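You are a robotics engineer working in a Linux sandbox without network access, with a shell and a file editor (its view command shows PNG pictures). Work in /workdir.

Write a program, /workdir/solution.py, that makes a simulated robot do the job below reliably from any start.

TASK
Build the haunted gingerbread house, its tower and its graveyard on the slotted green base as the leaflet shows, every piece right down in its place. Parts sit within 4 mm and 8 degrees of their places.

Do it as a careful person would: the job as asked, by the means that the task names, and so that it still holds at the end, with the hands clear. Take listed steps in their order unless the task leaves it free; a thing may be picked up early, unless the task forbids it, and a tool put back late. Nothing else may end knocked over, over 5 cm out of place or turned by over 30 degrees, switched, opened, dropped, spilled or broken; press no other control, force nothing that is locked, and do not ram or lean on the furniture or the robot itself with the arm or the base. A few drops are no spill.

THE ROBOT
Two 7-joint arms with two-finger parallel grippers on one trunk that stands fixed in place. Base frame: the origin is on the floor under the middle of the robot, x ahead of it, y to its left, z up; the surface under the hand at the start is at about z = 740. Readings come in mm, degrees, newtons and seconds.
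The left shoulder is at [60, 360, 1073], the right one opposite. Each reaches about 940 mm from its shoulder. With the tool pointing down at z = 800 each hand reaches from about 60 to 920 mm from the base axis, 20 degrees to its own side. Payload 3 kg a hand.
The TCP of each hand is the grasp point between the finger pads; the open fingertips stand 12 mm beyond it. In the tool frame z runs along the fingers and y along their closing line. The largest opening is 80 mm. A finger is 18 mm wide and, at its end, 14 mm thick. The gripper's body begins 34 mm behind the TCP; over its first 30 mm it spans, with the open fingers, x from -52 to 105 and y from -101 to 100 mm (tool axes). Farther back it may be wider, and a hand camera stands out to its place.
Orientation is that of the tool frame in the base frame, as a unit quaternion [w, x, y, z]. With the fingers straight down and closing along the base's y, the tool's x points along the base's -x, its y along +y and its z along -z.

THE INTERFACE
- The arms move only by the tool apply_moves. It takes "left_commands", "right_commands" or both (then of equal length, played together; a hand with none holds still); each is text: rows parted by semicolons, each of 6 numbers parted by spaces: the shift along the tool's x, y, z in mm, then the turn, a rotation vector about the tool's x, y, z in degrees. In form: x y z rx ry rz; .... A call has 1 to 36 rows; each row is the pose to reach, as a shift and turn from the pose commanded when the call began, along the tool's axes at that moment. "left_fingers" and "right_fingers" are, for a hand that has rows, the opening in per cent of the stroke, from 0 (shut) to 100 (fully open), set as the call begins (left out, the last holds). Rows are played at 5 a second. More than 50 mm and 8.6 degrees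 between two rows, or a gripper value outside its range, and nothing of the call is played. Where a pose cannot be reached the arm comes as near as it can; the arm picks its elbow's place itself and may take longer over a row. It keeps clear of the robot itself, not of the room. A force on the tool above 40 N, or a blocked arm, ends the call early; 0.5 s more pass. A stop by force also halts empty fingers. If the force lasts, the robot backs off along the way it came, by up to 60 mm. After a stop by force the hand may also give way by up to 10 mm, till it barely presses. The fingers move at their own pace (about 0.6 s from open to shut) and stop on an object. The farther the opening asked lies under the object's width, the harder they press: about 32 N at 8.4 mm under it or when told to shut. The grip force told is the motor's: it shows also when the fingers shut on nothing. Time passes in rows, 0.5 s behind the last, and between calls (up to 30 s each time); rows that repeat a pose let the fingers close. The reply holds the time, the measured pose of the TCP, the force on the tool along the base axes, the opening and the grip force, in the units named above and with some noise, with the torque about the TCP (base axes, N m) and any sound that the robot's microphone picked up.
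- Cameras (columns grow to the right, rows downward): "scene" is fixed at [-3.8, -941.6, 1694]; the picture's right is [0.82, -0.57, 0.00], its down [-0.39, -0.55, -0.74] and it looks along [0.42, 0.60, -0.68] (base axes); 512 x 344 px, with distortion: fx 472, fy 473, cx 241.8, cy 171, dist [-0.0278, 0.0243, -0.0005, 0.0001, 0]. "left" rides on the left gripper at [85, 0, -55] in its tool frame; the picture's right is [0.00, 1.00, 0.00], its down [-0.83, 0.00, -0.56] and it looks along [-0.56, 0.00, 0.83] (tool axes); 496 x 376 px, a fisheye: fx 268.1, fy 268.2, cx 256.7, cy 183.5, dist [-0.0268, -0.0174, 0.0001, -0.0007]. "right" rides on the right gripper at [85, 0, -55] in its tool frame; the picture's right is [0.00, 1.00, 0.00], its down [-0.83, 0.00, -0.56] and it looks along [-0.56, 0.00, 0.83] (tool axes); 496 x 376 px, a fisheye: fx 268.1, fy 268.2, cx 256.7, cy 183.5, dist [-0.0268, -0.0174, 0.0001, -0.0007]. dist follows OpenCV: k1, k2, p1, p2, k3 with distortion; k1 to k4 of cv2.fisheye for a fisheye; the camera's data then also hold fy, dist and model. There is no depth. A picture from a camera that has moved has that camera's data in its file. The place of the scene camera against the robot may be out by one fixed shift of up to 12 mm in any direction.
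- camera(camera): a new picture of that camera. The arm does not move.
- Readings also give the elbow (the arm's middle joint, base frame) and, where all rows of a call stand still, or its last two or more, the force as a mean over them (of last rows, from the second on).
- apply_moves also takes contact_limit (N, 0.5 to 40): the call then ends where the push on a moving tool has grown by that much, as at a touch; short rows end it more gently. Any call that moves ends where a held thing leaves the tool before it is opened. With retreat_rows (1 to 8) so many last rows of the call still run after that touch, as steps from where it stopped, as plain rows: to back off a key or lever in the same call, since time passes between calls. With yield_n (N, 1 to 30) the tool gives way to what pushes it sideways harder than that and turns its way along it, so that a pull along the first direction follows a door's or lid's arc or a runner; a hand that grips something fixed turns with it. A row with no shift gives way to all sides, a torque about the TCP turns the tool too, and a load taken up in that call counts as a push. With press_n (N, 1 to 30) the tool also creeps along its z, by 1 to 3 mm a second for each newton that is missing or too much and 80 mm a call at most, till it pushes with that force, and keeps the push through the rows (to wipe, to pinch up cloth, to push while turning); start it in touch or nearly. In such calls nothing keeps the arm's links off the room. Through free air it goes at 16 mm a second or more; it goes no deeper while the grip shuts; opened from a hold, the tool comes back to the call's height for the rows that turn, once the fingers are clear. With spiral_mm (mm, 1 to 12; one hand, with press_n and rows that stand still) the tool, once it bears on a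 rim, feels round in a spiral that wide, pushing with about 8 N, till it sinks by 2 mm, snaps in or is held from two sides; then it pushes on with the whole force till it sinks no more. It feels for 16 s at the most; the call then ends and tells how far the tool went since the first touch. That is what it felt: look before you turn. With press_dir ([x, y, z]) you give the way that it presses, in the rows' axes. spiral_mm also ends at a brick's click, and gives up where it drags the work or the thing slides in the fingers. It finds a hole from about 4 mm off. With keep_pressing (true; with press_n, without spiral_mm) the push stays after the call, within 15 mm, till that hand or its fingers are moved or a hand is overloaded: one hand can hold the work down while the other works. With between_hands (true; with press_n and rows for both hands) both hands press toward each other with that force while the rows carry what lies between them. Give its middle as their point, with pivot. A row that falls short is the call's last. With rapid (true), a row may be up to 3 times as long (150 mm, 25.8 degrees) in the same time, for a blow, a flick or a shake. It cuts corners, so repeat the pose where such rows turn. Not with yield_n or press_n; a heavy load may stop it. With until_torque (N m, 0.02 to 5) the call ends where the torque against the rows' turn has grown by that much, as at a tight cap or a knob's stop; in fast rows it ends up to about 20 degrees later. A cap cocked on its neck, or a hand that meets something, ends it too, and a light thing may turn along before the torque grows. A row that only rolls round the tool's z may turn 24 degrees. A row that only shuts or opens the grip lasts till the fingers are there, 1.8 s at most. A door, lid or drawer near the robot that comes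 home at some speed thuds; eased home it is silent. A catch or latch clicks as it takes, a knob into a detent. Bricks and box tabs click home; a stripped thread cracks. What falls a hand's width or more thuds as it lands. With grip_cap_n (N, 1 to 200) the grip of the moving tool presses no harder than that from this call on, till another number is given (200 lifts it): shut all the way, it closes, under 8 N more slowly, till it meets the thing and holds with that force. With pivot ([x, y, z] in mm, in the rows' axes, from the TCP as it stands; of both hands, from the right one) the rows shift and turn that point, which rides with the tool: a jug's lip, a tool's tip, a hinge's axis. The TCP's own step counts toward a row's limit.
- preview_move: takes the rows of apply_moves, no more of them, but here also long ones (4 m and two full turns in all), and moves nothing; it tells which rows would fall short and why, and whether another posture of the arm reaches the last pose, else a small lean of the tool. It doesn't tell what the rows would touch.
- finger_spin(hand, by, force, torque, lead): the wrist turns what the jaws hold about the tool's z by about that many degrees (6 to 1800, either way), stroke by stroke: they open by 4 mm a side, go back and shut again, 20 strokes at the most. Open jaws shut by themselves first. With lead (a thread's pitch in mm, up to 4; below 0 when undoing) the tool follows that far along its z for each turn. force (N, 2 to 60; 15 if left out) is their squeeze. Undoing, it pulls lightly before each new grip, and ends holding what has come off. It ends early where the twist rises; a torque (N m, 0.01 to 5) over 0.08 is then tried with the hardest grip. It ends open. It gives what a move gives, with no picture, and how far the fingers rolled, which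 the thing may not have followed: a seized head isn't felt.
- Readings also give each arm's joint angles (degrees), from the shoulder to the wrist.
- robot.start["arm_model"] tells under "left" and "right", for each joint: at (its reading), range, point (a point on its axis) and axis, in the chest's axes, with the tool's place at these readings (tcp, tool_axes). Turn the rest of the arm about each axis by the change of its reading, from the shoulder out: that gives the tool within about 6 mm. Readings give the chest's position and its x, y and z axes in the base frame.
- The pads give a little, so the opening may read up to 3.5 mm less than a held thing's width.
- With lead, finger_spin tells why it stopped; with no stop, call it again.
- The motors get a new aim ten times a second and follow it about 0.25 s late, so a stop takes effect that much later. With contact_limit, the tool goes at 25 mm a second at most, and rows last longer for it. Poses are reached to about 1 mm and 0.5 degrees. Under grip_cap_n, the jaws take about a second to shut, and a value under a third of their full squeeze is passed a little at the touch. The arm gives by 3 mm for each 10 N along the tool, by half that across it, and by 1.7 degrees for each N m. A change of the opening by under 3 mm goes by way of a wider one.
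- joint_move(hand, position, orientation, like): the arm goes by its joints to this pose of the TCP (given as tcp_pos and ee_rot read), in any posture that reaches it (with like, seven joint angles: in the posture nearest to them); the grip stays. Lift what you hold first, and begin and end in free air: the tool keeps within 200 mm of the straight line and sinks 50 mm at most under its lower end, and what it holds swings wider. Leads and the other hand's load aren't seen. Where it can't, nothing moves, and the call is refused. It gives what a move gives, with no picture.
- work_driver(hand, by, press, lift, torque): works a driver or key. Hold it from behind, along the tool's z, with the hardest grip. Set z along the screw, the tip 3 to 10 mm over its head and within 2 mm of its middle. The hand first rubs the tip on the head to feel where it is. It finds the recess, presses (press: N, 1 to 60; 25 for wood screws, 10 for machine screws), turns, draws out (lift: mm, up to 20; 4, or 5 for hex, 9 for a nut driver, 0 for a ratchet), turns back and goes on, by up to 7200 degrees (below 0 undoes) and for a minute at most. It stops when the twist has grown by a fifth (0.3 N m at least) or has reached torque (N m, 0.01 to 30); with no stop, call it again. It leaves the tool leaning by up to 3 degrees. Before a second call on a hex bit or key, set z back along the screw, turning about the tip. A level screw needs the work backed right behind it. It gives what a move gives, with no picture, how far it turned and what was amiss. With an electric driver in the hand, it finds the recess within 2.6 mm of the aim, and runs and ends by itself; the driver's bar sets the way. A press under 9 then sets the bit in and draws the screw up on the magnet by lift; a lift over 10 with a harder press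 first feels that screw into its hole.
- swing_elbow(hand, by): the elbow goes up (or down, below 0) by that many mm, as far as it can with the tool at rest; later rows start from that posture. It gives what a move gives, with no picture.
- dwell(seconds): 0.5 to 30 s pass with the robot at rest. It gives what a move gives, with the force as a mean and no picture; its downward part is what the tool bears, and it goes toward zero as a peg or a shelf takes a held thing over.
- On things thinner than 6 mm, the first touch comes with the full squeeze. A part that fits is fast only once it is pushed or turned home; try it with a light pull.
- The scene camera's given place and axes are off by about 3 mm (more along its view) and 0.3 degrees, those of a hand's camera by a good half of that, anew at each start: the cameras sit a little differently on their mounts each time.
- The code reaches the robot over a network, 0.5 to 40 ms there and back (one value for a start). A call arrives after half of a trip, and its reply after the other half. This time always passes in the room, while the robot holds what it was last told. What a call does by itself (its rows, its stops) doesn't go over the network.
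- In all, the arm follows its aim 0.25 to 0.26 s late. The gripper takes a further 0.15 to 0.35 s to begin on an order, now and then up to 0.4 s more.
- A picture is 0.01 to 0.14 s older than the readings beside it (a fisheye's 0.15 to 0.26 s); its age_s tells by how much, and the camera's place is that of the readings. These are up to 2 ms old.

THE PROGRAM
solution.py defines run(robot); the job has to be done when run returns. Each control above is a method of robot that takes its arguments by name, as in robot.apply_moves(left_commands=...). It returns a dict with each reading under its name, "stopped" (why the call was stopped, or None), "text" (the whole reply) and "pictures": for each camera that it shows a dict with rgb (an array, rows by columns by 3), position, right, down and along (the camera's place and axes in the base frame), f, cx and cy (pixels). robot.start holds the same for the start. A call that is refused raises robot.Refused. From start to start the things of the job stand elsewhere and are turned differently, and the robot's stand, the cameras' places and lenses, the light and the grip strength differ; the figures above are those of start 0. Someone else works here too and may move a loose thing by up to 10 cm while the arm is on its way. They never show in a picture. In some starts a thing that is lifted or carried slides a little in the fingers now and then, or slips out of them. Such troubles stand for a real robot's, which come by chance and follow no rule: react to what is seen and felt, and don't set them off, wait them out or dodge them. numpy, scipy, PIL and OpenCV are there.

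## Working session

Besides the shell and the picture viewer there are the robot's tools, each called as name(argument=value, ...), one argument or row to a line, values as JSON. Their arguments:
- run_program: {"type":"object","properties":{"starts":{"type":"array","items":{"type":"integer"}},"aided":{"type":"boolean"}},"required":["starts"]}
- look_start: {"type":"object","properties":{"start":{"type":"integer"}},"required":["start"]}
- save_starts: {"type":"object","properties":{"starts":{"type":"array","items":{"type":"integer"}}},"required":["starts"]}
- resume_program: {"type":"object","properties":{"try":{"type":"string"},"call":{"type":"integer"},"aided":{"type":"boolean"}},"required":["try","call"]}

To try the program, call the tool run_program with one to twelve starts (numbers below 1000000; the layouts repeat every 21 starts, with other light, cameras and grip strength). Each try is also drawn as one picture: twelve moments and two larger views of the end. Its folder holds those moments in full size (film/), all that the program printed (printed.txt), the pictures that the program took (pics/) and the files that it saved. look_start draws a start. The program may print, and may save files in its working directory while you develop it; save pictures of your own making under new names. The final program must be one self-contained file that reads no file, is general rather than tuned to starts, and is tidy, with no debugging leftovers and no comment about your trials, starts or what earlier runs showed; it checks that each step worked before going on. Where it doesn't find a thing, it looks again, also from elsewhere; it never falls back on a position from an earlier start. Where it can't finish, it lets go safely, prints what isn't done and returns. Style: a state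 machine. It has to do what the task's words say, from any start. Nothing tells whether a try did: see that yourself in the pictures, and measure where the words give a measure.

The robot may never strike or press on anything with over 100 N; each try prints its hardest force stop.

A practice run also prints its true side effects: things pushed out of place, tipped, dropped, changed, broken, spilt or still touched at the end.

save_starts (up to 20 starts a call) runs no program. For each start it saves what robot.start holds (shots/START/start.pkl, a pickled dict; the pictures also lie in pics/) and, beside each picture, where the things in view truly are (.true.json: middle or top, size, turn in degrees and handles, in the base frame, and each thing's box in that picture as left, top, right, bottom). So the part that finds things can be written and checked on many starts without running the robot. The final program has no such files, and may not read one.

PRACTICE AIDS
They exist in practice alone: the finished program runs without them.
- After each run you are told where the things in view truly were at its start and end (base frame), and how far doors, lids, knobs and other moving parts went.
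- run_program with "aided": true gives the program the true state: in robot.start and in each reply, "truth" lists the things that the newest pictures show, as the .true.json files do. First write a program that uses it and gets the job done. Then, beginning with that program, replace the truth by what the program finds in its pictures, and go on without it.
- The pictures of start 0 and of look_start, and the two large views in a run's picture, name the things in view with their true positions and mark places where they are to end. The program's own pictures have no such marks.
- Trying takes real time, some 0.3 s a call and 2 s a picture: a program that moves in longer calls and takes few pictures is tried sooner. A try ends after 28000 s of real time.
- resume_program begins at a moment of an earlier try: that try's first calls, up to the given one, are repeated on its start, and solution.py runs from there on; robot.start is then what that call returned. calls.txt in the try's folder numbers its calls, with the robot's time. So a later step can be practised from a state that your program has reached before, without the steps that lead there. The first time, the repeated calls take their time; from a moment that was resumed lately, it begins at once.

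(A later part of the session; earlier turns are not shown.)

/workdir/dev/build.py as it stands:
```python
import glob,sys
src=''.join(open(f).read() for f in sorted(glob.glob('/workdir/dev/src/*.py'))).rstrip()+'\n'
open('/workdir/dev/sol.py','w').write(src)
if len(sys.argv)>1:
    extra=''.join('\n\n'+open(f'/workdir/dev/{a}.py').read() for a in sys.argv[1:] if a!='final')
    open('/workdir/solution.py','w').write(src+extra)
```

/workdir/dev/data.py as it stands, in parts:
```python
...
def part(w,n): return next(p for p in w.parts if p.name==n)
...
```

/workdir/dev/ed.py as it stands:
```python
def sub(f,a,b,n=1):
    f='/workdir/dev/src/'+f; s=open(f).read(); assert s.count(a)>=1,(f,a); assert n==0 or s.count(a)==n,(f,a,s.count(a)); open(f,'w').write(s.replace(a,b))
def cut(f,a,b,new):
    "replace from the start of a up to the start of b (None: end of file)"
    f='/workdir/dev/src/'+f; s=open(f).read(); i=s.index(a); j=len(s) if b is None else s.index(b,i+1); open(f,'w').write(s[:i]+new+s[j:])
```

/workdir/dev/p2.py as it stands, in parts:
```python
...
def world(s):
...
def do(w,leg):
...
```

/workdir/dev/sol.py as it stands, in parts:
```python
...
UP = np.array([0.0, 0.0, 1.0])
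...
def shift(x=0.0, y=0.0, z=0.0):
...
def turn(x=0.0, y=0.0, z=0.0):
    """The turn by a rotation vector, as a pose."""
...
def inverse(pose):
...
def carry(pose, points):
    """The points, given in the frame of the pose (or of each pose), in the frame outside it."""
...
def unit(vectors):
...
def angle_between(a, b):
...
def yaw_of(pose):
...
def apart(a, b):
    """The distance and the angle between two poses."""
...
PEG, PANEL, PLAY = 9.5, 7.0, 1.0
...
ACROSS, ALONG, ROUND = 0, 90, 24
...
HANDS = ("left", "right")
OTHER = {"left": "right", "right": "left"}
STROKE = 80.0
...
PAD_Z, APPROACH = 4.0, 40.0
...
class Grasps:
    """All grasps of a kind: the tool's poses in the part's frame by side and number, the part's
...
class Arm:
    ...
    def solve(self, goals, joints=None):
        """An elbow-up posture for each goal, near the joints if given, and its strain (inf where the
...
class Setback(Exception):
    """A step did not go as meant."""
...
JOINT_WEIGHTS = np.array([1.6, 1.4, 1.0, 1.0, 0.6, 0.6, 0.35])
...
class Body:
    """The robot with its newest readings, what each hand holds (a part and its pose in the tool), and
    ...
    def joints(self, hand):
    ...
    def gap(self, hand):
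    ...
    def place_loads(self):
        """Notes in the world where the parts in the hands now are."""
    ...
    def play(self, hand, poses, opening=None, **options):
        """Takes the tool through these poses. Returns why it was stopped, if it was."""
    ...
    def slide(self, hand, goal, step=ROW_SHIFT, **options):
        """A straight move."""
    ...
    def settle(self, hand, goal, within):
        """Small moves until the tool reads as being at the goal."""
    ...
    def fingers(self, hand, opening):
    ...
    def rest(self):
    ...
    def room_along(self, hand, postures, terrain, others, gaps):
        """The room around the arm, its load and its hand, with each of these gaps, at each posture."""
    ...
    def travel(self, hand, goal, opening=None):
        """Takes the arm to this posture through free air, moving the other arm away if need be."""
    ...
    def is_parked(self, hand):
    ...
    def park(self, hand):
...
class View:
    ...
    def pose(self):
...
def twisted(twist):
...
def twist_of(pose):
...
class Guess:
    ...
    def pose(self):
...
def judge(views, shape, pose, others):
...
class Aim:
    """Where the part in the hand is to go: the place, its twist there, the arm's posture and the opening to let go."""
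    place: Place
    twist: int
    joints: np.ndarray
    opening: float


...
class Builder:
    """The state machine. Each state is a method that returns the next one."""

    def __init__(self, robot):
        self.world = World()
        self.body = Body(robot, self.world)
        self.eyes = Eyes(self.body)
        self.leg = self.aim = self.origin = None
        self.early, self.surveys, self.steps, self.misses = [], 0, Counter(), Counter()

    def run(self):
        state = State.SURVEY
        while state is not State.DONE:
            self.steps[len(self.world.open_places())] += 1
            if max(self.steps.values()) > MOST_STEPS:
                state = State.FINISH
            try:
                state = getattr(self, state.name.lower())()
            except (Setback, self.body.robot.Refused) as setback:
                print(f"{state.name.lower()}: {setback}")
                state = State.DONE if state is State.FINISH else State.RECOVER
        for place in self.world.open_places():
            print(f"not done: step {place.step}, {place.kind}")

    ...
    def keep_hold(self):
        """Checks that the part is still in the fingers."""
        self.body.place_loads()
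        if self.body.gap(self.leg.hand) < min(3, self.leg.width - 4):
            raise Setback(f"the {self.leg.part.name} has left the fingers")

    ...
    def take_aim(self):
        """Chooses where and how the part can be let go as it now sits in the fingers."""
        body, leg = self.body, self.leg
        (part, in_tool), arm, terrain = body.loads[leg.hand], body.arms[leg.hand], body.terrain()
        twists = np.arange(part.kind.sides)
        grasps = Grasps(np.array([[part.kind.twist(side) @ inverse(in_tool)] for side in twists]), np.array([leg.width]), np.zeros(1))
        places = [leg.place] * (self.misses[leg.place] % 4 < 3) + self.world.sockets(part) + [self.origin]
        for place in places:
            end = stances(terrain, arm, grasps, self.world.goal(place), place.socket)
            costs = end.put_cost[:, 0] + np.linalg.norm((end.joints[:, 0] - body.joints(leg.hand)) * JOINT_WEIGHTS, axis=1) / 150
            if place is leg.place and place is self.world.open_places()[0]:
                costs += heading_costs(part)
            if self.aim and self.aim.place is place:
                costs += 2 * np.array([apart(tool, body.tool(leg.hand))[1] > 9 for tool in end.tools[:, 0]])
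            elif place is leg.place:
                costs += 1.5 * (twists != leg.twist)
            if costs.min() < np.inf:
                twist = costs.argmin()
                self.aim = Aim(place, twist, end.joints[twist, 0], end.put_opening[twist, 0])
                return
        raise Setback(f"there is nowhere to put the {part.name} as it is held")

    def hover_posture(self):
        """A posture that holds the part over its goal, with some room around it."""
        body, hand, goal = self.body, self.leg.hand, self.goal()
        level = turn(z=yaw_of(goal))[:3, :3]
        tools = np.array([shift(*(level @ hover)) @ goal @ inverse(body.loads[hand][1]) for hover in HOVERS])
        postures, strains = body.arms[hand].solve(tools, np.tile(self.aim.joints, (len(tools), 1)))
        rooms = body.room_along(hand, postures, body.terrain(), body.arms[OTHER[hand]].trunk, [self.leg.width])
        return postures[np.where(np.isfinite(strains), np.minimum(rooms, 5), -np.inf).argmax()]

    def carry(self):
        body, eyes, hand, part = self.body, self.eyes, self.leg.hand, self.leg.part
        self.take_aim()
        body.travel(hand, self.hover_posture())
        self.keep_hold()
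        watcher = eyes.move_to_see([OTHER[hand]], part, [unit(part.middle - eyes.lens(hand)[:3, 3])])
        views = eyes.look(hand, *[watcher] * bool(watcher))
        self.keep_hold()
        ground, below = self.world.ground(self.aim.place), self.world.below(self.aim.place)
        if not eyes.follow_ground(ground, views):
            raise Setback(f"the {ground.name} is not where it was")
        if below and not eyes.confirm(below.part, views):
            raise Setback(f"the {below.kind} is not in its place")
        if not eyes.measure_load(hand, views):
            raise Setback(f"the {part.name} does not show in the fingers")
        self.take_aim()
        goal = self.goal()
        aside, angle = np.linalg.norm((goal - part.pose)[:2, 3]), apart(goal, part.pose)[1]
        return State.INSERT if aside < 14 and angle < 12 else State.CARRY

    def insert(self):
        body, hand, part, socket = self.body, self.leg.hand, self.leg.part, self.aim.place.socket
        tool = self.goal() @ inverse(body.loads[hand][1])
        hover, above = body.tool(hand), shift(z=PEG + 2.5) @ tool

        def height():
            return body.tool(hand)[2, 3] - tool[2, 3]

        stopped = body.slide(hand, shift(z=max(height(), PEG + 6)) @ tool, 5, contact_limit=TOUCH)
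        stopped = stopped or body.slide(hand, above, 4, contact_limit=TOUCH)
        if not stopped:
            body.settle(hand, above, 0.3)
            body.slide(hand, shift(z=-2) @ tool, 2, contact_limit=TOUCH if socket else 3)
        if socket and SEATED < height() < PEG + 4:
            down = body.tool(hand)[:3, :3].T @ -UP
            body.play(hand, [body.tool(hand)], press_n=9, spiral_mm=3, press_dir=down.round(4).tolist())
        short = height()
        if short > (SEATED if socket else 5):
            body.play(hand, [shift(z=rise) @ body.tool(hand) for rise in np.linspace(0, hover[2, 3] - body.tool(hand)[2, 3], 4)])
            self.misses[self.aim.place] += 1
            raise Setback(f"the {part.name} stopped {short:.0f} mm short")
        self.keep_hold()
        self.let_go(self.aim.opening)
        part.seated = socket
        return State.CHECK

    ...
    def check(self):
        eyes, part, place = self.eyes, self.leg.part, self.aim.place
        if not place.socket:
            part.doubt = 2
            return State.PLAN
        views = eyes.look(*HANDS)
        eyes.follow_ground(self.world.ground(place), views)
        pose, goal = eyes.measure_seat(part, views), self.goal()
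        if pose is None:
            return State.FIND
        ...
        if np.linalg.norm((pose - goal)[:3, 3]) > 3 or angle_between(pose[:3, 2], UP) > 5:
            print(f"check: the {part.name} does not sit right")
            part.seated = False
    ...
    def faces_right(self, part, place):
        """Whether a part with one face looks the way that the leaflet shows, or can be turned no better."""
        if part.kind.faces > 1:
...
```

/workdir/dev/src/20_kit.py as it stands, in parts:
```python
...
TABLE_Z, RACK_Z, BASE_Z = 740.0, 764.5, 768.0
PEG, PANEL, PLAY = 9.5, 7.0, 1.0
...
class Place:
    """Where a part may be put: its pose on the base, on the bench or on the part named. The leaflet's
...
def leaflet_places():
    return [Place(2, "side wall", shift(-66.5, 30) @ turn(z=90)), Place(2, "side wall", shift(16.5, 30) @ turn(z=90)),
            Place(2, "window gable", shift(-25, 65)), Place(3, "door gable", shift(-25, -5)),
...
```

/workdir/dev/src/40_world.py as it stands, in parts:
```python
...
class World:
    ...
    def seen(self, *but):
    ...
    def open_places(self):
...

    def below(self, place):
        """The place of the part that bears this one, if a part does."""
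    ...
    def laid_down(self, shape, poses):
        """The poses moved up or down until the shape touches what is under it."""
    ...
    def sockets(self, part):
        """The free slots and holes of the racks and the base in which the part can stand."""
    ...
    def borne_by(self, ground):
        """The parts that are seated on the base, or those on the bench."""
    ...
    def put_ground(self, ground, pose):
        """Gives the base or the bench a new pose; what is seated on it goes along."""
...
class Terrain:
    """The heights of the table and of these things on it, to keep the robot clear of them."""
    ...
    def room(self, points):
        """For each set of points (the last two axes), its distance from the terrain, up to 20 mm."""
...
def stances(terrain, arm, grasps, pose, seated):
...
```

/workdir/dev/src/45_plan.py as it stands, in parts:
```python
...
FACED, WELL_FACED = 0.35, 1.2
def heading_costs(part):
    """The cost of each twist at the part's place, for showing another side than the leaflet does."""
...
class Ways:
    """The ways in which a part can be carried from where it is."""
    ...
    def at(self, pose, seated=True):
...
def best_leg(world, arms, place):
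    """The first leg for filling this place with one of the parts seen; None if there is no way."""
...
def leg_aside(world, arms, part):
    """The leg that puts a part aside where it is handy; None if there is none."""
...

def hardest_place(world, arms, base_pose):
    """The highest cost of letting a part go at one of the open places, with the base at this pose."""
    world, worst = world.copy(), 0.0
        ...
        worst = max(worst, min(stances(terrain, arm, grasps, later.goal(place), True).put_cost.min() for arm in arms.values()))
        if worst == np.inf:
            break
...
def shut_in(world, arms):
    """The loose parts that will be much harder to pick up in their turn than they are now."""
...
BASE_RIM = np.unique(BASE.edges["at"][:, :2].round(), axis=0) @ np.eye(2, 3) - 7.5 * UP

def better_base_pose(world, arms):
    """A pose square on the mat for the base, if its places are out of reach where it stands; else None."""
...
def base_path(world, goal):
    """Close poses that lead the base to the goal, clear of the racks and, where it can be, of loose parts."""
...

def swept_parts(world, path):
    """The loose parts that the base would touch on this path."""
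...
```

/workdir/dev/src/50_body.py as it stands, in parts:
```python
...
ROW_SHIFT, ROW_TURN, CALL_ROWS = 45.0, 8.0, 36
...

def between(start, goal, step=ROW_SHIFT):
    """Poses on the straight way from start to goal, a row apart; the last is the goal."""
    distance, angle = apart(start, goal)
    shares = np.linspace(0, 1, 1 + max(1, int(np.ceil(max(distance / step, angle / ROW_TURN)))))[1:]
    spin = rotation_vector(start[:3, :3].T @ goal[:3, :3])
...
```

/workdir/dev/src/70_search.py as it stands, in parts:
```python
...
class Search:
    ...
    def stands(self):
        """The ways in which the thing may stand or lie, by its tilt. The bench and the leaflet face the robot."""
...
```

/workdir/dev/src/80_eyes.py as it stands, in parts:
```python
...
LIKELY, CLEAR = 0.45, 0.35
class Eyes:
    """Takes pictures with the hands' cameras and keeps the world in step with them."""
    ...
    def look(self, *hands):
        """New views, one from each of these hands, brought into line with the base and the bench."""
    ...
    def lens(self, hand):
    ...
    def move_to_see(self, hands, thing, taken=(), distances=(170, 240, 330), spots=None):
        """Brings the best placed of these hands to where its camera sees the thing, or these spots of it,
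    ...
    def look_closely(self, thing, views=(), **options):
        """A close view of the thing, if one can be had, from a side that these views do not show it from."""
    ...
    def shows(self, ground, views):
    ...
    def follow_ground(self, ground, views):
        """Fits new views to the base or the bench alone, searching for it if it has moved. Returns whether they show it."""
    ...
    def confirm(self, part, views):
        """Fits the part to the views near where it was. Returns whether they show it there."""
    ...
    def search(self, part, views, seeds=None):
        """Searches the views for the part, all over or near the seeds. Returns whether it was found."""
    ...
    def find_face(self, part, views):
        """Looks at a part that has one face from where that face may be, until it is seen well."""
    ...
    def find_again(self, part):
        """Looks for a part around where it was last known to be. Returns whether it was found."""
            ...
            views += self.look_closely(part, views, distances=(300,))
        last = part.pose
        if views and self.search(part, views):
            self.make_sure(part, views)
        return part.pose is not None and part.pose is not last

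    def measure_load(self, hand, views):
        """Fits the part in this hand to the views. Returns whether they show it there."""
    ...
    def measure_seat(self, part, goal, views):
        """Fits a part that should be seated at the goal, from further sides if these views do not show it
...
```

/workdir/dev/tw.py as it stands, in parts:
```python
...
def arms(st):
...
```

```bash
cd /workdir; ls runs; ls runs/011*; head -c 2500 runs/011*/printed.txt; cat dev/p1.py dev/p2.py dev/data.py
```

```text
002_start1
004_start0
005_start0
006_start21
007_start21
008_start21
009_start28
010_start19
011_start19
012_start42
012_start43
012_start44
012_start45
012_start46
012_start47
012_start48
012_start49
012_start50
012_start51
012_start52
013_start53
013_start54
013_start55
013_start56
013_start57
013_start58
013_start59
013_start60
013_start61
013_start62
013_start63
014_start64
015_start65
015_start68
015_start69
015_start70
calls.txt
film
film.png
pics
printed.txt
solution.py
fk left (np.float64(0.24030619715401919), np.float64(0.042419304711071776))
fk right (np.float64(1.4042576900141688), np.float64(0.1229446555798897))
left [ 430.  450. 1030.] strain 0.0 err [1.1 0.2] fk [0.4 0.1] q [ -2. -27. -11. 152.  -6.  55.  -8.] dq [ 11.  -1. -11.   0.  -6.   0.   5.] real 2.7 sim 2.8
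cam 1.6
left [ 430.  130. 1030.] strain 0.0 err [1.9 0.2] fk [0.9 0.1] q [ 16. -17.  15. 143.   6.  54.  27.] dq [-16.  -1.  15.  -0.   5.   0.  -5.] real 2.6 sim 3.0
cam 1.9
left [ 640.  130. 1030.] strain 0.0 err [4.1 0.3] fk [0.2 0.1] q [ 12.  15.  10. 104.  -3.  61.  -1.] dq [-9.  0. 10. -0. -3.  0.  2.] real 2.4 sim 2.6
cam 1.8
left [ 640.  430. 1030.] strain 0.0 err [4.7 0.3] fk [0.5 0.1] q [ -5.   8.  -2. 115.   1.  57. -18.] dq [ 2. -0. -2.  1.  1. -1. -1.] real 2.6 sim 2.4
cam 1.8
right [ 430. -450. 1030.] strain 0.0 err [1.1 0.3] fk [0.3 0.1] q [ -5. -27.  -8. 152.  -5.  55. -10.] dq [ 8. -0. -8. -0. -5.  0.  3.] real 2.7 sim 2.8
cam 1.6
right [ 430. -130. 1030.] strain 0.0 err [3.3 0.7] fk [0.2 0.1] q [ 13. -17.  19. 143.   6.  53.  28.] dq [-19.  -1.  19.  -0.   6.  -0.  -4.] real 2.2 sim 2.2
cam 1.8
right [ 640. -130. 1030.] strain 0.0 err [1.5 0.3] fk [0.5 0.1] q [  9.  16.  13. 104.  -4.  61.  -1.] dq [-12.   1.  13.  -0.  -4.   0.   2.] real 1.7 sim 1.6
cam 1.5
right [ 640. -430. 1030.] strain 0.0 err [2.  0.5] fk [1.1 0.1] q [ -8.   8.   1. 114.   0.  57. -17.] dq [-1.  0.  1. -0.  0. -0. -1.] real 2.1 sim 2.2
cam 1.2
right [ 580. -124.  871.] strain 0.0 err [5.3 0.2] fk [0.5 0.1] q [  9.  22.  15. 122.  -9.  37.  47.] dq [-15.   1.  15.  -1.  -9.   1.   6.] real 3.7 sim 3.4
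0 [ 582.2 -120.3  771.2] [-0.5 -0.3  0.4]
1 [ 581.  -115.7  771.2] [0.6 0.2 0.6]
2 [ 583.  -112.1  770.8] [-0.1 -0.1  0.1]
3 [ 583.9 -107.9  772.3] [-0.9  0.7 -0.1]
4 [ 586.1 -105.6  771.3] [-2.7 -2.4  1. ]
5 [ 586.9 -100.6  770.8] [-2.2 -3.9  3.6]
6 [587.7 -96.5 771.5] [-1.9 -2.3 -0.4]
7 [589.4 -93.5 771.9] [-2.1 -2.7 -1.3]
8 [590.  -89.4 771.1] [-0.9 -3.6  0.1]
9 [590.5 -86.2 770.2] [-1.9 -3.8  4.9]
10 [591.7 -81.5 770. ] [-1.5 -3.3  0. ]
11 [594.1 -76.4 770.7] [-2.1 -4.1 -1.4]
[601.  -57.7 770.1] [ -4.8 -13.9   0.9] None
0 [557.   36.1 771. ] [-0.5 -0.2 -0.7]
1 [567.   35.4 771.2] [ 0.6 -0.3 -0.5]
2 [576.1  29.4 770.1] [ 0.1 -0.2  0.3]
3 [583.5  29.1 770.9] [-2.9 -0.7 -1. ]
4 [594.7  25.7 772. ] [-4.4  2.8 -0.1]
5 [604.6  22.3 771.8] [-4.9  2.   2. ]
6 [613.3  19.7 770.4] [-5.4  1.5  2.7]
7 [623.9  17.  771.1] [-5.5  1.4  2.9]
8 [634.   13.1 771.3] [-5.3  1.2  2.from p2 import *
def putcosts(w,A,pose):
    w=w.copy(); w.base.pose=pose; out=[]
    for p in w.parts: p.pose=None
    for pl,p in zip(w.places,w.parts):
        T=Terrain(w.seen()); g=w.goal(pl)
        out.append(min(stances(T,A[h],grasps_of(p.kind),g,True).put_cost.min() for h in HANDS))
        p.pose=g; pl.part=p
    return ' '.join('%4.1f'%x for x in out)
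if __name__=='__main__':
  print(' '*17+' '.join(p.kind[:4] for p in leaflet_places()))
  for s in map(int,sys.argv[1:]):
    w=world(s); A=arms(start(s)); b=inverse(w.bench.pose)@w.base.pose
    print(s,'leaflet',carry(inverse(w.bench.pose),w.leaflet.pose[:3,3]).round(),round(yaw_of(w.leaflet.pose)),{p.name:carry(inverse(w.bench.pose),p.middle)[:2].round().tolist() for p in w.parts if not p.seated})
    for x,y,yaw in [(b[0,3],b[1,3],yaw_of(b))]+[(0,y,a) for a in (90,70,52) for y in (-20,-70)]+[(0,0,0),(0,-60,0)]:
        print('%4.0f %4.0f %4.0f  '%(x,y,yaw),putcosts(w,A,w.bench.pose@shift(x,y,BASE_Z-RACK_Z)@turn(z=yaw)),flush=True)
from data import *
def world(s):
    w=World(); M,P=pickle.load(open(f'/tmp/w{s+42 if s else 63}.pkl','rb'))
    for t,(p,se) in zip([w.base,w.bench,w.leaflet]+w.parts,P): t.pose,t.seated=p,se; t.doubt=t.doubt or (0 if se or not t.kind else 1); t.faced=True
    for p in w.parts:
        if not p.seated: p.pose=w.laid_down(p.shape,p.pose)
    return w
def do(w,leg):
    p=leg.part; p.pose=w.goal(leg.place)@p.kind.twist(leg.twist); p.seated=leg.place.socket; p.doubt=0
    return f"{p.name[:4]}:{leg.hand[0]}{leg.cost:.0f}"
if __name__=='__main__':
  for s in map(int,sys.argv[1:]):
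    w=world(s); A=arms(start(s)); t0=time.time(); out=[]
    g=better_base_pose(w,A); out.append('%.0fs'%(time.time()-t0))
    if g is not None:
        path=base_path(w,g); sw=swept_parts(w,path)
        T=Terrain([w.bench,w.leaflet])
        out.append(f"BASE {carry(inverse(w.bench.pose),g[:3,3]).round()} n{len(path)} room {T.room(carry(np.array(path),BASE_RIM)).min()} swept {[p.name for p in sw]} {time.time()-t0:.0f}s")
        for p in sw:
            l=leg_aside(w,A,p); out.append('early '+(do(w,l) if l else 'NONE'))
        w.put_ground(w.base,g)
    for p in shut_in(w,A):
        l=leg_aside(w,A,p); out.append('shut '+(do(w,l) if l else 'NONE'))
    out.append('%.0fs'%(time.time()-t0))
    for pl in w.places:
        for n in range(4):
            l=best_leg(w,A,pl)
            if l is None: out.append('**NONE '+pl.kind); p=w.spare_parts(pl.kind)[0]; p.pose=w.goal(pl); pl.part=p; break
            r=do(w,l)
            if l.place is pl and heading_costs(l.part)[l.twist]<10:
                pl.part=l.part
                if l.cost>3 or n: out.append(r+('(head)' if heading_costs(l.part)[l.twist] else ''))
                break
            out.append(r+'>'+(l.place.on if l.place.socket else 'lie%.0f'%angle_between(l.place.pose[:3,2],UP)))
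    print(s,f'{time.time()-t0:.0f}s',' '.join(out),flush=True)
from tw import *
import glob
def pic(f):
    p=json.load(open(f.replace('.png','.json'))); p['rgb']=cv2.imread(f)[...,::-1].copy(); return p
def survey(s):
    d=glob.glob(f'/workdir/runs/01[23]_start{s}')[0]
    cams={h:Camera() for h in HANDS}; V=[]
    for f in sorted(glob.glob(d+'/pics/*.png')):
        if 'scene' in f: continue
        h=f.split('_')[-1][:-4]; p=pic(f)
        T=pose_of(p['position'],np.array([p['right'],p['down'],p['along']]).T)@inverse(LENS)
        v=View(p,cams[h],[(gripper_shape(80),T)]); v.file=f; v.hand=h; V.append(v)
    return V
def labels(v,w,step=2):
    "solid colour id per pixel, thing index"
    g=np.stack(np.meshgrid(np.arange(0,496,step),np.arange(0,376,step)),-1); rays=v.rays(g.reshape(-1,2).astype(float))
    depth=np.where(rays[:,2]<0,(TABLE_Z-v.eye[2])/np.minimum(rays[:,2],-1e-6),np.inf)
    P=carry(inverse(w.bench.pose),v.eye+rays*np.minimum(depth,5000)[:,None]); lab=np.where((np.abs(P[:,0])<520)&(P[:,1]>-195)&(P[:,1]<185),PALE,-1)
    for t in w.seen():
        e,r=carry(inverse(t.pose),v.eye),rays@t.pose[:3,:3]
        near=np.nonzero(np.linalg.norm(np.cross(r,t.shape.middle-e),axis=1)<t.shape.radius)[0]
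        if not len(near): continue
        for so in t.shape.solids:
            d=so.entry(e,r[near]); m=d<depth[near]; depth[near[m]]=d[m]; lab[near[m]]=so.colour if not getattr(t,'skip',0) else -1
    for sh,T in v.grippers: lab[sh.entry(T,v.eye,rays)<depth]=-1
    lab[np.linalg.norm(g.reshape(-1,2)-v.centre,axis=1)>245]=-1
    return lab.reshape(g.shape[:2])

def rays(v,pixels):
    flat=(pixels-v.centre)/v.focal; angle=bent=np.maximum(np.linalg.norm(flat,axis=-1,keepdims=True),1e-9)
    for _ in range(8): angle=np.minimum(bent/np.polyval(v.bend,angle**2),1.4)
    return np.concatenate([flat/bent*np.sin(angle),np.cos(angle)],-1)@v.pose[:3,:3].T
View.rays=rays
COL=np.array([(100,100,100),(80,140,255),(230,190,120),(0,160,0),(130,60,0),(160,0,200),(255,120,0),(220,0,0),(0,70,70),(70,0,40),(255,255,0),(0,0,60)],np.float32)
def classes(v): return np.einsum('cij,ck->ijk',v.chances,COL).clip(0,255).astype(np.uint8)
def overlay(v,things,k=1,box=None,others=None):
    im=(255*(v.rgb/255)**.75).astype(np.uint8); x0,y0,x1,y1=box or (0,0,496,376)
    im=cv2.warpAffine(im,np.array([[k,0,-k*x0],[0,k,-k*y0]],float),(int(k*(x1-x0)),int(k*(y1-y0))),flags=cv2.INTER_CUBIC)
    for t in things:
        e,px,o=visible_outline(v,t.shape,t.pose,[a for a in (others or things) if a is not t])
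        for p in px: cv2.circle(im,(int(round((p[0]-x0)*k*8)),int(round((p[1]-y0)*k*8))),5 if k<2 else 8,(0,255,255),-1,cv2.LINE_AA,3)
    return im[::-1,::-1]
def crop(v,t,things,n=200,m=1.25):
    c=v.pixels(t.middle); r=t.shape.radius*v.scale(t.middle)*m
    return cv2.resize(overlay(v,[t],n/2/r,(c[0]-r,c[1]-r,c[0]+r,c[1]+r),things),(n,n))
def grid(ims,cols,out='/workdir/dev/a.png'):
    ims=list(ims)
    while len(ims)%cols: ims.append(0*ims[0])
    cv2.imwrite(out,np.vstack([np.hstack(ims[i:i+cols]) for i in range(0,len(ims),cols)])[...,::-1])
def text(im,t):
    im=np.ascontiguousarray(im); cv2.putText(im,t,(3,13),0,.42,(255,255,0),1); return im
def load(d,sel=None):
    cams={h:Camera() for h in HANDS}; V=[]
    for f in sorted(glob.glob(d+'/pics/*.png')):
        if 'scene' in f: continue
        h=f.split('_')[-1][:-4]; p=pic(f)
        T=pose_of(p['position'],np.array([p['right'],p['down'],p['along']]).T)@inverse(LENS)
        v=View(p,cams[h],[(gripper_shape(80),T)]); v.file=f; v.hand=h; v.n=int(f.split('/')[-1][:3]); V.append(v)
    return V
def staged(s):
    V=survey(s); w=World(); M,P=pickle.load(open(f'/tmp/w{s}.pkl','rb'))
    V[0].camera.mount,V[1].camera.mount=M
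    for t,(p,se) in zip([w.base,w.bench,w.leaflet]+w.parts,P): t.pose,t.seated=p,se
    return V,w
def part(w,n): return next(p for p in w.parts if p.name==n)
def raw(v,c,r,n):
    c,r=v.pixels(c),r*v.scale(c); return cv2.resize(overlay(v,[],n/2/r,(c[0]-r,c[1]-r,c[0]+r,c[1]+r)),(n,n))
```

```bash
cd /workdir/dev; cat rp.py; cat x2.py e1.py | head -80
```

```text
from data import *
class Run:
    def __init__(s,n):
        s.d=sorted(glob.glob(f'/workdir/runs/*_start{n}' if isinstance(n,int) else f'/workdir/runs/{n}'))[-1]
        s.L,s.V=pickle.load(open(s.d+'/log.pkl','rb'))
        s.files=[f for f in sorted(glob.glob(s.d+'/pics/*.png')) if '/000_' not in f]
        s.cams={h:Camera() for h in HANDS}
        for l in s.L:
            if l[5]:
                for h in HANDS: s.cams[h].mount,s.cams[h].tints=l[5][h][:2]
                break
    def view(s,p):
        "p counts from 1, as in the printed log"
        h,g,poses,mount,loads=s.V[p-1][:5]; t=s.cams[h].tints.copy()
        v=View(pic(s.files[p-1]),s.cams[h],[(gripper_shape(round(a)),T) for a,T in g]); v.hand=h; v.n=p; v.loads=loads; v.tools=dict(zip(HANDS,[T for a,T in g]))
        if len(s.V[p-1])>5: v.drift=s.V[p-1][5]
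        if t.any(): s.cams[h].tints=t
        return v
    def world(s,p,after=True):
        "the world after the state that took picture p, or as it was when p was taken"
        w=World(); l=next(l for l in s.L if l[2]>=p) if after else [l for l in s.L if l[2]<p][-1]
        T=[w.base,w.bench,w.leaflet]+w.parts
        for t,x in zip(T,l[3]): t.pose,t.seated,t.faced,t.doubt=x
        if not after:
            for t,x in zip(T,s.V[p-1][2]): t.pose=x
            for h,(i,it) in s.V[p-1][4].items(): w.parts[i].pose=s.V[p-1][1][HANDS.index(h)][1]@it
        for pl,i in zip(w.places,l[4]): pl.part=None if i is None else w.parts[i]
        return w
    def show(s,ps,name=None,k=1,cols=3,m=1.5,after=True,n=330):
        ims=[]
        for p in ps:
            v=s.view(p); w=s.world(p,after)
            if name:
                c=[q for q in w.seen() if q.name==name]; t=min(c,key=lambda q:min(np.linalg.norm(q.middle-T[:3,3]) for T in v.tools.values()))
                cc=v.pixels(t.middle); r=t.shape.radius*v.scale(t.middle)*m
                ims.append(text(cv2.resize(overlay(v,w.seen(),n/2/r,(cc[0]-r,cc[1]-r,cc[0]+r,cc[1]+r)),(n,n)),f'{p} {v.hand}'))
            else: ims.append(text(overlay(v,w.seen(),k),f'{p} {v.hand}'))
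        grid(ims,cols)
if __name__=='__main__':
    a=sys.argv; R=Run(int(a[1]) if a[1].isdigit() else a[1]); ps=list(map(int,a[2].split(',')))
    R.show(ps,a[3].replace('_',' ') if len(a)>3 and a[3]!='-' else None,cols=min(len(ps),4 if len(a)>3 and a[3]!='-' else 3),after=len(a)<5)
import time,json,pickle
def run(robot):
    w=World(); b=Body(robot,w); t0=time.time(); log=[]
    T=robot.start['truth']; c=next(t for t in T if t['name']=='door gable')['centre']
    bench=shift(c[0]-10,c[1]-215,RACK_Z)@turn(z=-90)
    for h,s in (('left',-1),('right',1)):
        for x,y,z,yaw in ((90,-130,255,-10),(420,-110,255,15),(300,20,255,0),(130,0,200,80),(-40,0,180,-50)):
            q,st=b.arms[h].solve((bench@shift(s*x,y,z)@turn(z=90+s*yaw)@DOWN)[None])
            if not np.isfinite(st[0]): print('skip',h,x); continue
            b.travel(h,q[0]); robot.camera(camera=h); log.append((h,b.tool(h),b.gap(h)))
        b.park(h)
    pickle.dump(log,open('log.pkl','wb'))
    print('total %.0f'%(time.time()-t0))
import json
def run(robot):
    m=Mv(robot); log=[]
    def show(h,name,p,az,op,lift=110,tilts=(),azs=(0,),panel=False):
        o='left' if h=='right' else 'right'; s=1 if h=='right' else -1
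        R=Rz(az)@DOWN; p=np.array(p,float)
        m.go(h,[p[0],p[1],950],R,**{h+'_fingers':op})
        m.go(h,p+[0,0,25],R); m.go(h,p,R,step=15,hold=1)
        m.go(h,p,R,hold=3,**{h+'_fingers':0}); g=m.pose(h); gap=m.last[h+'_finger_gap']
        m.go(h,p+[0,0,20],R,step=10); m.go(h,[p[0],p[1],960],R)
        for a in azs:
            m.go(h,[540,-40*s,960],Rz(a)@DOWN,hold=2); c=robot.camera(camera=o)['pictures'][o]
            t=m.pose(h); log.append(dict(name=name,g=[g[0].tolist(),g[1].tolist()],t=[t[0].tolist(),t[1].tolist()],gap=gap,cam=o))
        for a in tilts:
            m.go(h,[540,-60*s,980],Rx(a*s)@DOWN,hold=2); robot.camera(camera=o)
            t=m.pose(h); log.append(dict(name=name,g=[g[0].tolist(),g[1].tolist()],t=[t[0].tolist(),t[1].tolist()],gap=gap,cam=o))
        m.go(h,[p[0],p[1],960],R); m.go(h,p+[0,0,14],R,hold=1)
        if panel:
            m.last=robot.apply_moves(**{h+'_commands':'0 0 0 0 0 0'},press_n=8,spiral_mm=4); m.cmd[h]=m.pose(h); print(m.last['stopped'])
        else: m.go(h,p,R,step=8,hold=1)
        m.go(h,m.cmd[h][0],R,hold=3,**{h+'_fingers':op}); m.go(h,[p[0],p[1],950],R)
    m.go('right',[450,-350,1000],DOWN)
    m.go('left',[500,300,1000],DOWN)
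    m.look('left',[540,165,915],Rz(-90)@Ry(-56)@DOWN)
    show('right','wide',[499,-331,808],0,80)
    show('right','slim',[696,-273,796],0,70)
    show('right','spire',[790,-278,778],0,80)
    show('right','grave',[518,-195,797],90,30,panel=True,azs=(0,))
    show('right','roof',[786,-127,822],-5,55,azs=(0,90),tilts=(50,))
    m.go('right',[450,-350,1000],DOWN)
    m.go('left',[450,350,1000],DOWN)
    m.go('right',[473,-89,950],Rz(61)@DOWN)
    m.look('left',[540,200,915],Rz(-90)@Ry(-56)@DOWN)
    show('right','chimney',[473,-89,778],61,55)
    m.go('right',[500,-300,1000],DOWN)
    m.go('left',[500,300,1000],DOWN)
    m.look('right',[540,-165,915],Rz(90)@Ry(-56)@DOWN)
    show('left','door',[640,273,858],-90,30,panel=True)
    show('left','window',[730,273,858],-90,30,panel=True)
    show('left','tree',[730,378,847],-90,30,panel=True)
    show('left','side',[640,378,826],-90,30,panel=True)
    show('left','fence',[530,273,795],-90,30,panel=True)
    json.dump(log,open('log.json','w'))
```

```bash
cd /workdir/dev; export OMP_NUM_THREADS=1; cat > /tmp/e1.py <<'EOF'
import sys; sys.path.insert(0,'/workdir/dev')
from ed import *
cut('45_plan.py','def better_base_pose','def swept_parts','''def base_path(world, arms):
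    """Close poses that lead the base, clear of the racks, to the nearest pose at which the hands reach all
    its places with ease. The path is empty if they reach them where it stands."""
    start = world.base.pose
    best = hardest_place(world, arms, start), []
    if best[0] < 8:
        return []
    terrain = Terrain([world.bench] + world.borne_by(world.bench) + [world.leaflet] * (world.leaflet.pose is not None))
    heading = yaw_of(inverse(world.bench.pose) @ start)
    goals = [world.bench.pose @ shift(0, -nearer, BASE_Z - RACK_Z) @ turn(z=heading + swing)
             for nearer, swing in product((20, 45, 65), range(-40, 41, 8))]
    for goal in sorted(goals, key=lambda goal: np.linalg.norm(carry(goal, BASE_RIM) - carry(start, BASE_RIM), axis=1).max()):
        path = between(start, goal, 5, 1.5)
        if terrain.room(carry(np.array(path), BASE_RIM)).min() >= min(7, terrain.room(carry(start, BASE_RIM))):
            best = min(best, (hardest_place(world, arms, goal), path), key=lambda found: found[0])
            if best[0] < 4.5:
                break
    return best[1]


def handle_leg(world, arms, place, path):
    """The leg on which the side wall in this place, gripped low by its ends, draws the base along the path."""
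    ways = Ways(world, arms, place.part)
    tools = ways.grasps.tools[0]
    for here in ways.start:
        here.pick_cost += np.where(ways.grasps.widths > 2 * PANEL, tools[:, 2, 3] / 10, np.inf)
    leg = ways.leg(place, ways.at(path[-1] @ inverse(world.base.pose) @ place.part.pose), (0, np.inf))
    return leg if leg.cost < np.inf else None


''')
sub('50_body.py','def between(start, goal, step=ROW_SHIFT):','def between(start, goal, step=ROW_SHIFT, swing=ROW_TURN):')
sub('50_body.py','angle / ROW_TURN)))))[1:]','angle / swing)))))[1:]')
sub('20_kit.py','''Place(2, "side wall", shift(-66.5, 30) @ turn(z=90)), Place(2, "side wall", shift(16.5, 30) @ turn(z=90)),''','''Place(2, "side wall", shift(16.5, 30) @ turn(z=90)), Place(2, "side wall", shift(-66.5, 30) @ turn(z=90)),''')
EOF
python /tmp/e1.py; python build.py; cat tw.py; cat > p4.py <<'EOF'
from p2 import *
for s in map(int,sys.argv[1:]):
    w=world(s); A=arms(start(s)); t0=time.time()
    b=inverse(w.bench.pose)@w.base.pose
    path=base_path(w,A)
    if not path: print(s,'none',hardest_place(w,A,w.base.pose)); continue
    g=inverse(w.bench.pose)@path[-1]
    print(s,b[:2,3].round(),round(yaw_of(b)),'->',g[:2,3].round(),round(yaw_of(g)),len(path),hardest_place(w,A,path[-1]),[p.name for p in swept_parts(w,path)],'%.0fs'%(time.time()-t0))
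    for p in swept_parts(w,path):
        l=leg_aside(w,A,p); print('  early '+(do(w,l) if l else 'NONE'),l and (l.place.kind,l.place.socket))
    l=best_leg(w,A,w.places[0]); print('  ',do(w,l)); w.places[0].part=l.part
    l=handle_leg(w,A,w.places[0],path); print('  ',l.cost,l.hand,l.width,l.grasp[:3,3].round(),angle_between((l.part.pose@l.grasp)[:3,2],-UP))
EOF
python p4.py 3 16 19
```

```text
import sys,pickle,json,time; sys.path.insert(0,'/workdir/dev')
from sol import *
from lay import things
NAMES={'slotted garden base':'base','biscuit tree':'tree','chocolate roof':'roof','wide tower drum':'wide drum','slim tower drum':'slim drum','meringue ghost':'ghost'}
def start(s): return pickle.load(open(f'/workdir/shots/{s}/start.pkl','rb'))
def arms(st):
    chest=pose_of(st['chest position'],np.array(st['chest axes']).T)
    return {h:Arm(st['arm_model'][h],chest) for h in HANDS}
def true_world(s):
    w=World(); T=things(s); free=list(w.parts)
    for t in T:
        n=NAMES.get(t['name'],t['name']); c=t['centre']
        if n=='base': w.base.pose=shift(c[0],c[1],BASE_Z)@turn(z=t['yaw']); continue
        if n=='door gable': w.bench.pose=shift(c[0]-10,c[1]-215,RACK_Z)@turn(z=-90)
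        p=next(p for p in free if p.name==n); free.remove(p)
        p.pose=shift(*c)@turn(z=t['yaw'])@turn(x=t['tilt'] if t['tilt']>20 else 0)@shift(*-p.shape.middle)
        p.seated=any(n==r[0] for r in RACK_SLOTS)
        if p.seated: p.pose[2,3]=RACK_Z
    return w
3 [-45.  19.] 93 -> [ -0. -45.] 61 22 4.385236849036041 ['chimney'] 105s
  early chim:r0 ('chimney', True)
   side:r1
   5.577717761816864 right 61.000000000000014 [-0. -1. 51.] 19.999872899809027
16 [-52.  55.] 91 -> [ -0. -45.] 67 23 4.42606660114242 ['slim drum', 'pumpkin'] 130s
  early slim:r0 ('slim drum', False)
  early pump:r0 ('wide drum', True)
   side:l0
   3.880892910261772 left 61.0 [ 0.  1. 36.] 10.000037692254532
19 [ -9. -20.] 74 -> [  0. -45.] 74 6 3.203046650621071 [] 15s
   side:l0
   3.800000000141637 left 61.0 [-0. -0. 36.] 6.756689334776947e-05
```

```bash
cd /workdir/dev; export OMP_NUM_THREADS=1; cat > /tmp/e2.py <<'EOF'
import sys; sys.path.insert(0,'/workdir/dev')
from ed import *
sub('45_plan.py','''def hardest_place(world, arms, base_pose):
    """The highest cost of letting a part go at one of the open places, with the base at this pose."""''','''def hardest_place(world, arms, base_pose, enough=np.inf):
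    """The highest cost of letting a part go at one of the open places, with the base at this pose, or
    the first such cost that is high enough."""''')
sub('45_plan.py','if worst == np.inf:','if worst >= enough:')
sub('45_plan.py','(hardest_place(world, arms, goal), path)','(hardest_place(world, arms, goal, min(best[0], 12) + 0.1), path)')
sub('45_plan.py','''    best = hardest_place(world, arms, start), []
''','''    best = min(12, hardest_place(world, arms, start)), []
''')
sub('45_plan.py','min(best[0], 12) + 0.1','best[0]')
sub('80_eyes.py','''        last = part.pose
        if views and self.search(part, views):''','''        last = part.pose
        for ground in (self.world.bench, self.world.base):
            if not self.shows(ground, views):
                self.follow_ground(ground, views)
        if views and self.search(part, views):''')
EOF
python /tmp/e2.py
cat > src/90_builder.py <<'EOF'


# ----------------------------------------------------------------------------------------------
# The job
# ----------------------------------------------------------------------------------------------

class State(Enum):
    SURVEY = auto()
    PLAN = auto()
    FIND = auto()
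    PICK = auto()
    DRAW = auto()
    LIFT = auto()
    CARRY = auto()
    INSERT = auto()
    CHECK = auto()
    INSPECT = auto()
    RECOVER = auto()
    FINISH = auto()
    DONE = auto()


@dataclass
class Aim:
    """Where the part in the hand is to go: the place, its twist there, the arm's posture and the opening to let go."""
    place: Place
    twist: int
    joints: np.ndarray
    opening: float


# Where a part may wait to be measured, in the frame of its goal.
HOVERS = [(x, y, z) for z in (22, 36, 60, 100) for x, y in ((0, 0), (0, 8), (0, -8), (8, 0), (-8, 0))]
TOUCH, PRESS = 6.0, 9.0
MOST_STEPS = 90


class Builder:
    """The state machine. Each state is a method that returns the next one."""

    def __init__(self, robot):
        self.world = World()
        self.body = Body(robot, self.world)
        self.eyes = Eyes(self.body)
        self.leg = self.aim = self.origin = None
        self.path, self.early, self.counts = [], [], Counter()

    def run(self):
        state = State.SURVEY
        while state is not State.DONE:
            if self.count(len(self.world.open_places())) > MOST_STEPS:
                state = State.FINISH
            try:
                state = getattr(self, state.name.lower())()
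            except (Setback, self.body.robot.Refused) as setback:
                print(f"{state.name.lower()}: {setback}")
                state = State.DONE if state is State.FINISH else State.RECOVER
        for place in self.world.open_places():
            print(f"not done: step {place.step}, {place.kind}")

    def count(self, event):
        """Counts an event and returns how often it has now happened."""
        self.counts[event] += 1
        return self.counts[event]

    def survey(self):
        """Finds everything, and what has to be moved before the building can go on."""
        world, arms = self.world, self.body.arms
        self.eyes.survey((-40, 0, 40)[self.count("survey") % 3])
        self.path = base_path(world, arms) if world.places[1].part is None and self.counts["draw"] < 3 else []
        self.early = swept_parts(world, self.path) if self.path else shut_in(world, arms)
        return State.PLAN

    def plan(self):
        """Chooses the next leg: a part that is in the way, the base, or the leaflet's next part."""
        world, arms = self.world, self.body.arms
        if not world.open_places():
            return State.INSPECT
        while self.early:
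            part = self.early[0]
            self.leg = part.pose is not None and self.count(part) < 6 and leg_aside(world, arms, part)
            if self.leg:
                return State.PICK
            self.early.remove(part)
        if self.path and world.places[0].part:
            self.leg = handle_leg(world, arms, world.places[0], self.path)
            if self.leg:
                return State.PICK
            self.path = []
        self.leg = best_leg(world, arms, world.open_places()[0])
        if self.leg:
            return State.PICK
        return State.SURVEY if self.count(("no way", world.open_places()[0])) < 4 else State.FINISH

    def find(self):
        """Looks for a part that is not where it was thought to be."""
        part = self.leg.part
        self.world.reopen(part)
        if self.eyes.find_again(part):
            return State.PLAN
        part.pose = None
        return State.SURVEY

    def pick(self):
        """Checks from close by where the part is, and grips it."""
        body, leg = self.body, self.leg
        hand, part, planned = leg.hand, leg.part, leg.part.pose
        hover = planned @ leg.grasp @ shift(z=-APPROACH)
        body.travel(hand, body.arms[hand].solve(hover[None], leg.joints[None])[0][0], leg.opening)
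        if not self.eyes.confirm(part, self.eyes.look(hand)):
            return State.FIND
        distance, angle = apart(planned @ leg.grasp, part.pose @ leg.grasp)
        if distance > 5 or angle > 10:
            return State.PLAN
        tool = part.pose @ leg.grasp
        met = body.slide(hand, tool @ shift(z=-28), 15) or body.slide(hand, tool, 5, contact_limit=TOUCH)
        if not met:
            body.settle(hand, tool, 0.7)
            body.fingers(hand, 0)
        if met or not -5 < body.gap(hand) - leg.width < 3:
            print(f"pick: the fingers {'met something at' if met else 'did not close on'} the {part.name}")
            part.misgrips.append(tool)
            body.fingers(hand, leg.opening)
            body.slide(hand, hover, 15)
            return State.FIND
        offset = twisted(twist_of(inverse(tool) @ body.tool(hand)) * (1, 0, 1, 0, 1, 0))
        body.loads[hand], self.aim, self.counts["setback"] = (part, inverse(leg.grasp @ offset)), None, 0
        return State.DRAW if self.path and leg.place.part is part else State.LIFT

    def draw(self):
        """Draws the base along its path by the side wall in the hand."""
        body, world, hand = self.body, self.world, self.leg.hand
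        handle = inverse(world.base.pose) @ body.tool(hand)
        self.count("draw")
        stopped = body.play(hand, [pose @ handle for pose in self.path], contact_limit=20)
        reached = body.tool(hand) @ inverse(handle)
        world.put_ground(world.base, shift(*reached[:2, 3], BASE_Z) @ turn(z=yaw_of(reached)))
        self.let_go(self.leg.opening)
        world.reopen(self.leg.part)
        if stopped:
            print(f"draw: the base did not go all the way: {stopped}")
        return State.SURVEY

    def lift(self):
        """Lifts the gripped part clear."""
        body, hand, part = self.body, self.leg.hand, self.leg.part
        self.origin = Place(0, part.name, inverse(self.world.bench.pose) @ part.pose, "bench", part.seated)
        part.seated, part.doubt = False, 0
        body.play(hand, [shift(z=z) @ body.tool(hand) for z in (4, 10, 20, APPROACH)])
        self.keep_hold()
        return State.CARRY

    def holds(self):
        """Whether the leg's part is in the fingers."""
        self.body.place_loads()
        return self.body.gap(self.leg.hand) > 3

    def keep_hold(self):
        if not self.holds():
            raise Setback(f"the {self.leg.part.name} has left the fingers")

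    def goal(self):
        return self.world.goal(self.aim.place) @ self.leg.part.kind.twist(self.aim.twist)

    def take_aim(self):
        """Chooses where and how the part can be let go as it now sits in the fingers."""
        body, world, leg = self.body, self.world, self.leg
        (part, in_tool), arm, terrain = body.loads[leg.hand], body.arms[leg.hand], body.terrain()
        twists = np.arange(part.kind.sides)
        tools = np.array([[part.kind.twist(side) @ inverse(in_tool)] for side in twists])
        grasps = Grasps(tools, np.array([leg.width]), np.zeros(1))
        racks = [socket for socket in world.sockets(part) if socket.on == "bench"]
        racks.sort(key=lambda socket: socket.kind != part.name)
        for place in [leg.place] * (self.counts["setback"] < 3) + racks + [self.origin]:
            end = stances(terrain, arm, grasps, world.goal(place), place.socket)
            costs = end.put_cost[:, 0] + np.linalg.norm((end.joints[:, 0] - body.joints(leg.hand)) * JOINT_WEIGHTS, axis=1) / 150
            if place is world.open_places()[0]:
                costs += heading_costs(part)
            if self.aim and self.aim.place is place:
                costs += 2 * np.array([apart(tool, body.tool(leg.hand))[1] > 9 for tool in end.tools[:, 0]])
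            elif place is leg.place:
                costs += 1.5 * (twists != leg.twist)
            if costs.min() < np.inf:
                twist = costs.argmin()
                self.aim = Aim(place, twist, end.joints[twist, 0], end.put_opening[twist, 0])
                return
        raise Setback(f"there is nowhere to put the {part.name} as it is held")

    def hover_posture(self):
        """A posture that holds the part over its goal, with some room around it."""
        body, hand, goal = self.body, self.leg.hand, self.goal()
        level = turn(z=yaw_of(goal))[:3, :3]
        tools = np.array([shift(*(level @ hover)) @ goal @ inverse(body.loads[hand][1]) for hover in HOVERS])
        postures, strains = body.arms[hand].solve(tools, np.tile(self.aim.joints, (len(tools), 1)))
        rooms = body.room_along(hand, postures, body.terrain(), body.arms[OTHER[hand]].trunk, [self.leg.width])
        return postures[np.where(np.isfinite(strains), np.minimum(rooms, 5), -np.inf).argmax()]

    def carry(self):
        """Brings the part over its goal, where both cameras measure the one against the other."""
        body, eyes, hand, part = self.body, self.eyes, self.leg.hand, self.leg.part
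        self.take_aim()
        body.travel(hand, self.hover_posture())
        self.keep_hold()
        watcher = eyes.move_to_see([OTHER[hand]], part, [unit(part.middle - eyes.lens(hand)[:3, 3])])
        views = eyes.look(hand, *[watcher] * bool(watcher))
        self.keep_hold()
        ground, below = self.world.ground(self.aim.place), self.world.below(self.aim.place)
        if not eyes.follow_ground(ground, views):
            raise Setback(f"the {ground.name} is not where it was")
        if below and not eyes.confirm(below.part, views):
            raise Setback(f"the {below.kind} is not in its place")
        if not eyes.measure_load(hand, views):
            raise Setback(f"the {part.name} does not show in the fingers")
        self.take_aim()
        goal = self.goal()
        aside, angle = np.linalg.norm((goal - part.pose)[:2, 3]), apart(goal, part.pose)[1]
        return State.INSERT if aside < 14 and angle < 12 else State.CARRY

    def insert(self):
        """Lowers the part until it touches; if it is not down yet, presses and feels for the socket."""
        body, hand, part, socket = self.body, self.leg.hand, self.leg.part, self.aim.place.socket
        tool = self.goal() @ inverse(body.loads[hand][1])
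        hover, above = body.tool(hand), shift(z=PEG + 3) @ tool

        def height():
            return body.tool(hand)[2, 3] - tool[2, 3]

        def press(**options):
            down = body.tool(hand)[:3, :3].T @ -UP
            body.play(hand, [body.tool(hand)], press_n=PRESS, press_dir=down.round(4).tolist(), **options)

        stopped = body.slide(hand, shift(z=max(height(), PEG + 6)) @ tool, 5, contact_limit=TOUCH)
        stopped = stopped or body.slide(hand, above, 4, contact_limit=TOUCH)
        if not stopped:
            body.settle(hand, above, 0.3)
            body.slide(hand, shift(z=-4) @ tool, 2, contact_limit=TOUCH if socket else 3)
        self.keep_hold()
        if socket and PEG / 2 < height() < PEG + 4:
            press(spiral_mm=3)
        if socket and 2 < height() < PEG / 2:
            press()
        self.keep_hold()
        short = height()
        if short > PEG / 2:
            body.slide(hand, shift(z=hover[2, 3] - body.tool(hand)[2, 3]) @ body.tool(hand), 8)
            raise Setback(f"the {part.name} stopped {short:.0f} mm short")
        self.let_go(self.aim.opening)
        part.seated = socket
        return State.CHECK

    def let_go(self, opening):
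        body, hand = self.body, self.leg.hand
        body.fingers(hand, opening)
        body.loads[hand] = None
        body.play(hand, [body.tool(hand) @ shift(z=-back) for back in (4, 12, 24, APPROACH)])

    def check(self):
        """Looks whether the part that was let go sits right; only then is its place filled."""
        eyes, part, place = self.eyes, self.leg.part, self.aim.place
        self.early = [other for other in self.early if other is not part]
        if not place.socket:
            part.doubt = 2
            return State.PLAN
        views = eyes.look(*[hand for hand in HANDS if hand == self.leg.hand or not self.body.is_parked(hand)])
        eyes.follow_ground(self.world.ground(place), views)
        right = eyes.measure_seat(part, self.goal(), views)
        if right is None:
            return State.FIND
        if not right:
            print(f"check: the {part.name} does not sit right")
        elif place is self.world.open_places()[0] and place.kind == part.name and self.faces_right(part, place):
            self.world.fill(place, part)
        return State.PLAN

    def faces_right(self, part, place):
        """Whether a part with one face looks the way that the leaflet shows, or can be turned no better."""
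        if part.kind.faces > 1:
            return True
        part.faced = 0.0
        self.eyes.find_face(part, [])
        return part.faced < FACED or self.count("face") > 3 or apart(part.pose, self.world.goal(place))[1] < 6

    def inspect(self):
        """Looks the finished work over. A part that no longer sits right is placed again."""
        world, eyes, views = self.world, self.eyes, []
        for _ in range(3):
            views += eyes.look_closely(world.base, views, distances=(300, 380))
        eyes.follow_ground(world.base, views)
        for place in world.places:
            part = place.part
            verdict = judge(views, part.shape, part.pose, world.seen(part))
            if verdict.edges < LIKELY and verdict.seen > 100 and not eyes.measure_seat(part, part.pose, views):
                print(f"inspect: the {part.name} no longer sits right")
                world.reopen(part)
        return State.PLAN if world.open_places() and self.count("inspect") < 3 else State.FINISH

    def recover(self):
        """After a setback: goes on with the part if it is still held, else looks for it or at everything."""
        body = self.body
        body.rest()
        if not any(body.loads.values()):
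            return State.SURVEY
        if self.holds() and self.count("setback") < 6:
            return State.CARRY
        part = self.leg.part
        self.set_down()
        part.pose, part.doubt = self.world.laid_down(part.shape, part.pose), 15
        return State.FIND

    def set_down(self):
        """Lowers what is still in the fingers until it touches, and lets go."""
        body, hand = self.body, self.leg.hand
        if self.holds():
            body.slide(hand, shift(z=-300) @ body.tool(hand), 5, contact_limit=3)
            body.place_loads()
            self.let_go(min(STROKE, body.gap(hand) + 10))
        else:
            body.loads[hand] = None
            body.fingers(hand, 12)

    def finish(self):
        """Lets go and takes the hands away."""
        if any(self.body.loads.values()):
            self.set_down()
        for hand in HANDS:
            self.body.park(hand)
        return State.DONE


def run(robot):
    Builder(robot).run()
EOF
cat > /tmp/e3.py <<'EOF'
import sys; sys.path.insert(0,'/workdir/dev')
from ed import *
sub('40_world.py','''    def below(self, place):''','''    def fill(self, place, part):
        """Notes that the part stands in this place, where it has been seen but upright and right down."""
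        goal = self.goal(place)
        heading = yaw_of(part.pose)
        if part.kind.sides != ROUND and part.kind.peg:
            heading = yaw_of(goal) + 360 / part.kind.sides * round((heading - yaw_of(goal)) * part.kind.sides / 360)
        place.part, part.pose = part, shift(*part.pose[:2, 3], goal[2, 3]) @ turn(z=heading)

    def reopen(self, part):
        for place in self.places:
            if place.part is part:
                place.part = None

    def below(self, place):''')
EOF
python /tmp/e3.py; tail -5 src/80_eyes.py | cat -A | tail -3; head -4 src/80_eyes.py; grep -c "" src/*.py
```

```text
            return None$
        self.take(part, found)$
        return right$
# ----------------------------------------------------------------------------------------------
# Looking
# ----------------------------------------------------------------------------------------------

src/10_geom.py:230
src/20_kit.py:224
src/30_arm.py:168
src/40_world.py:227
src/45_plan.py:193
src/50_body.py:181
src/60_view.py:358
src/70_search.py:207
src/80_eyes.py:275
src/90_builder.py:331
```

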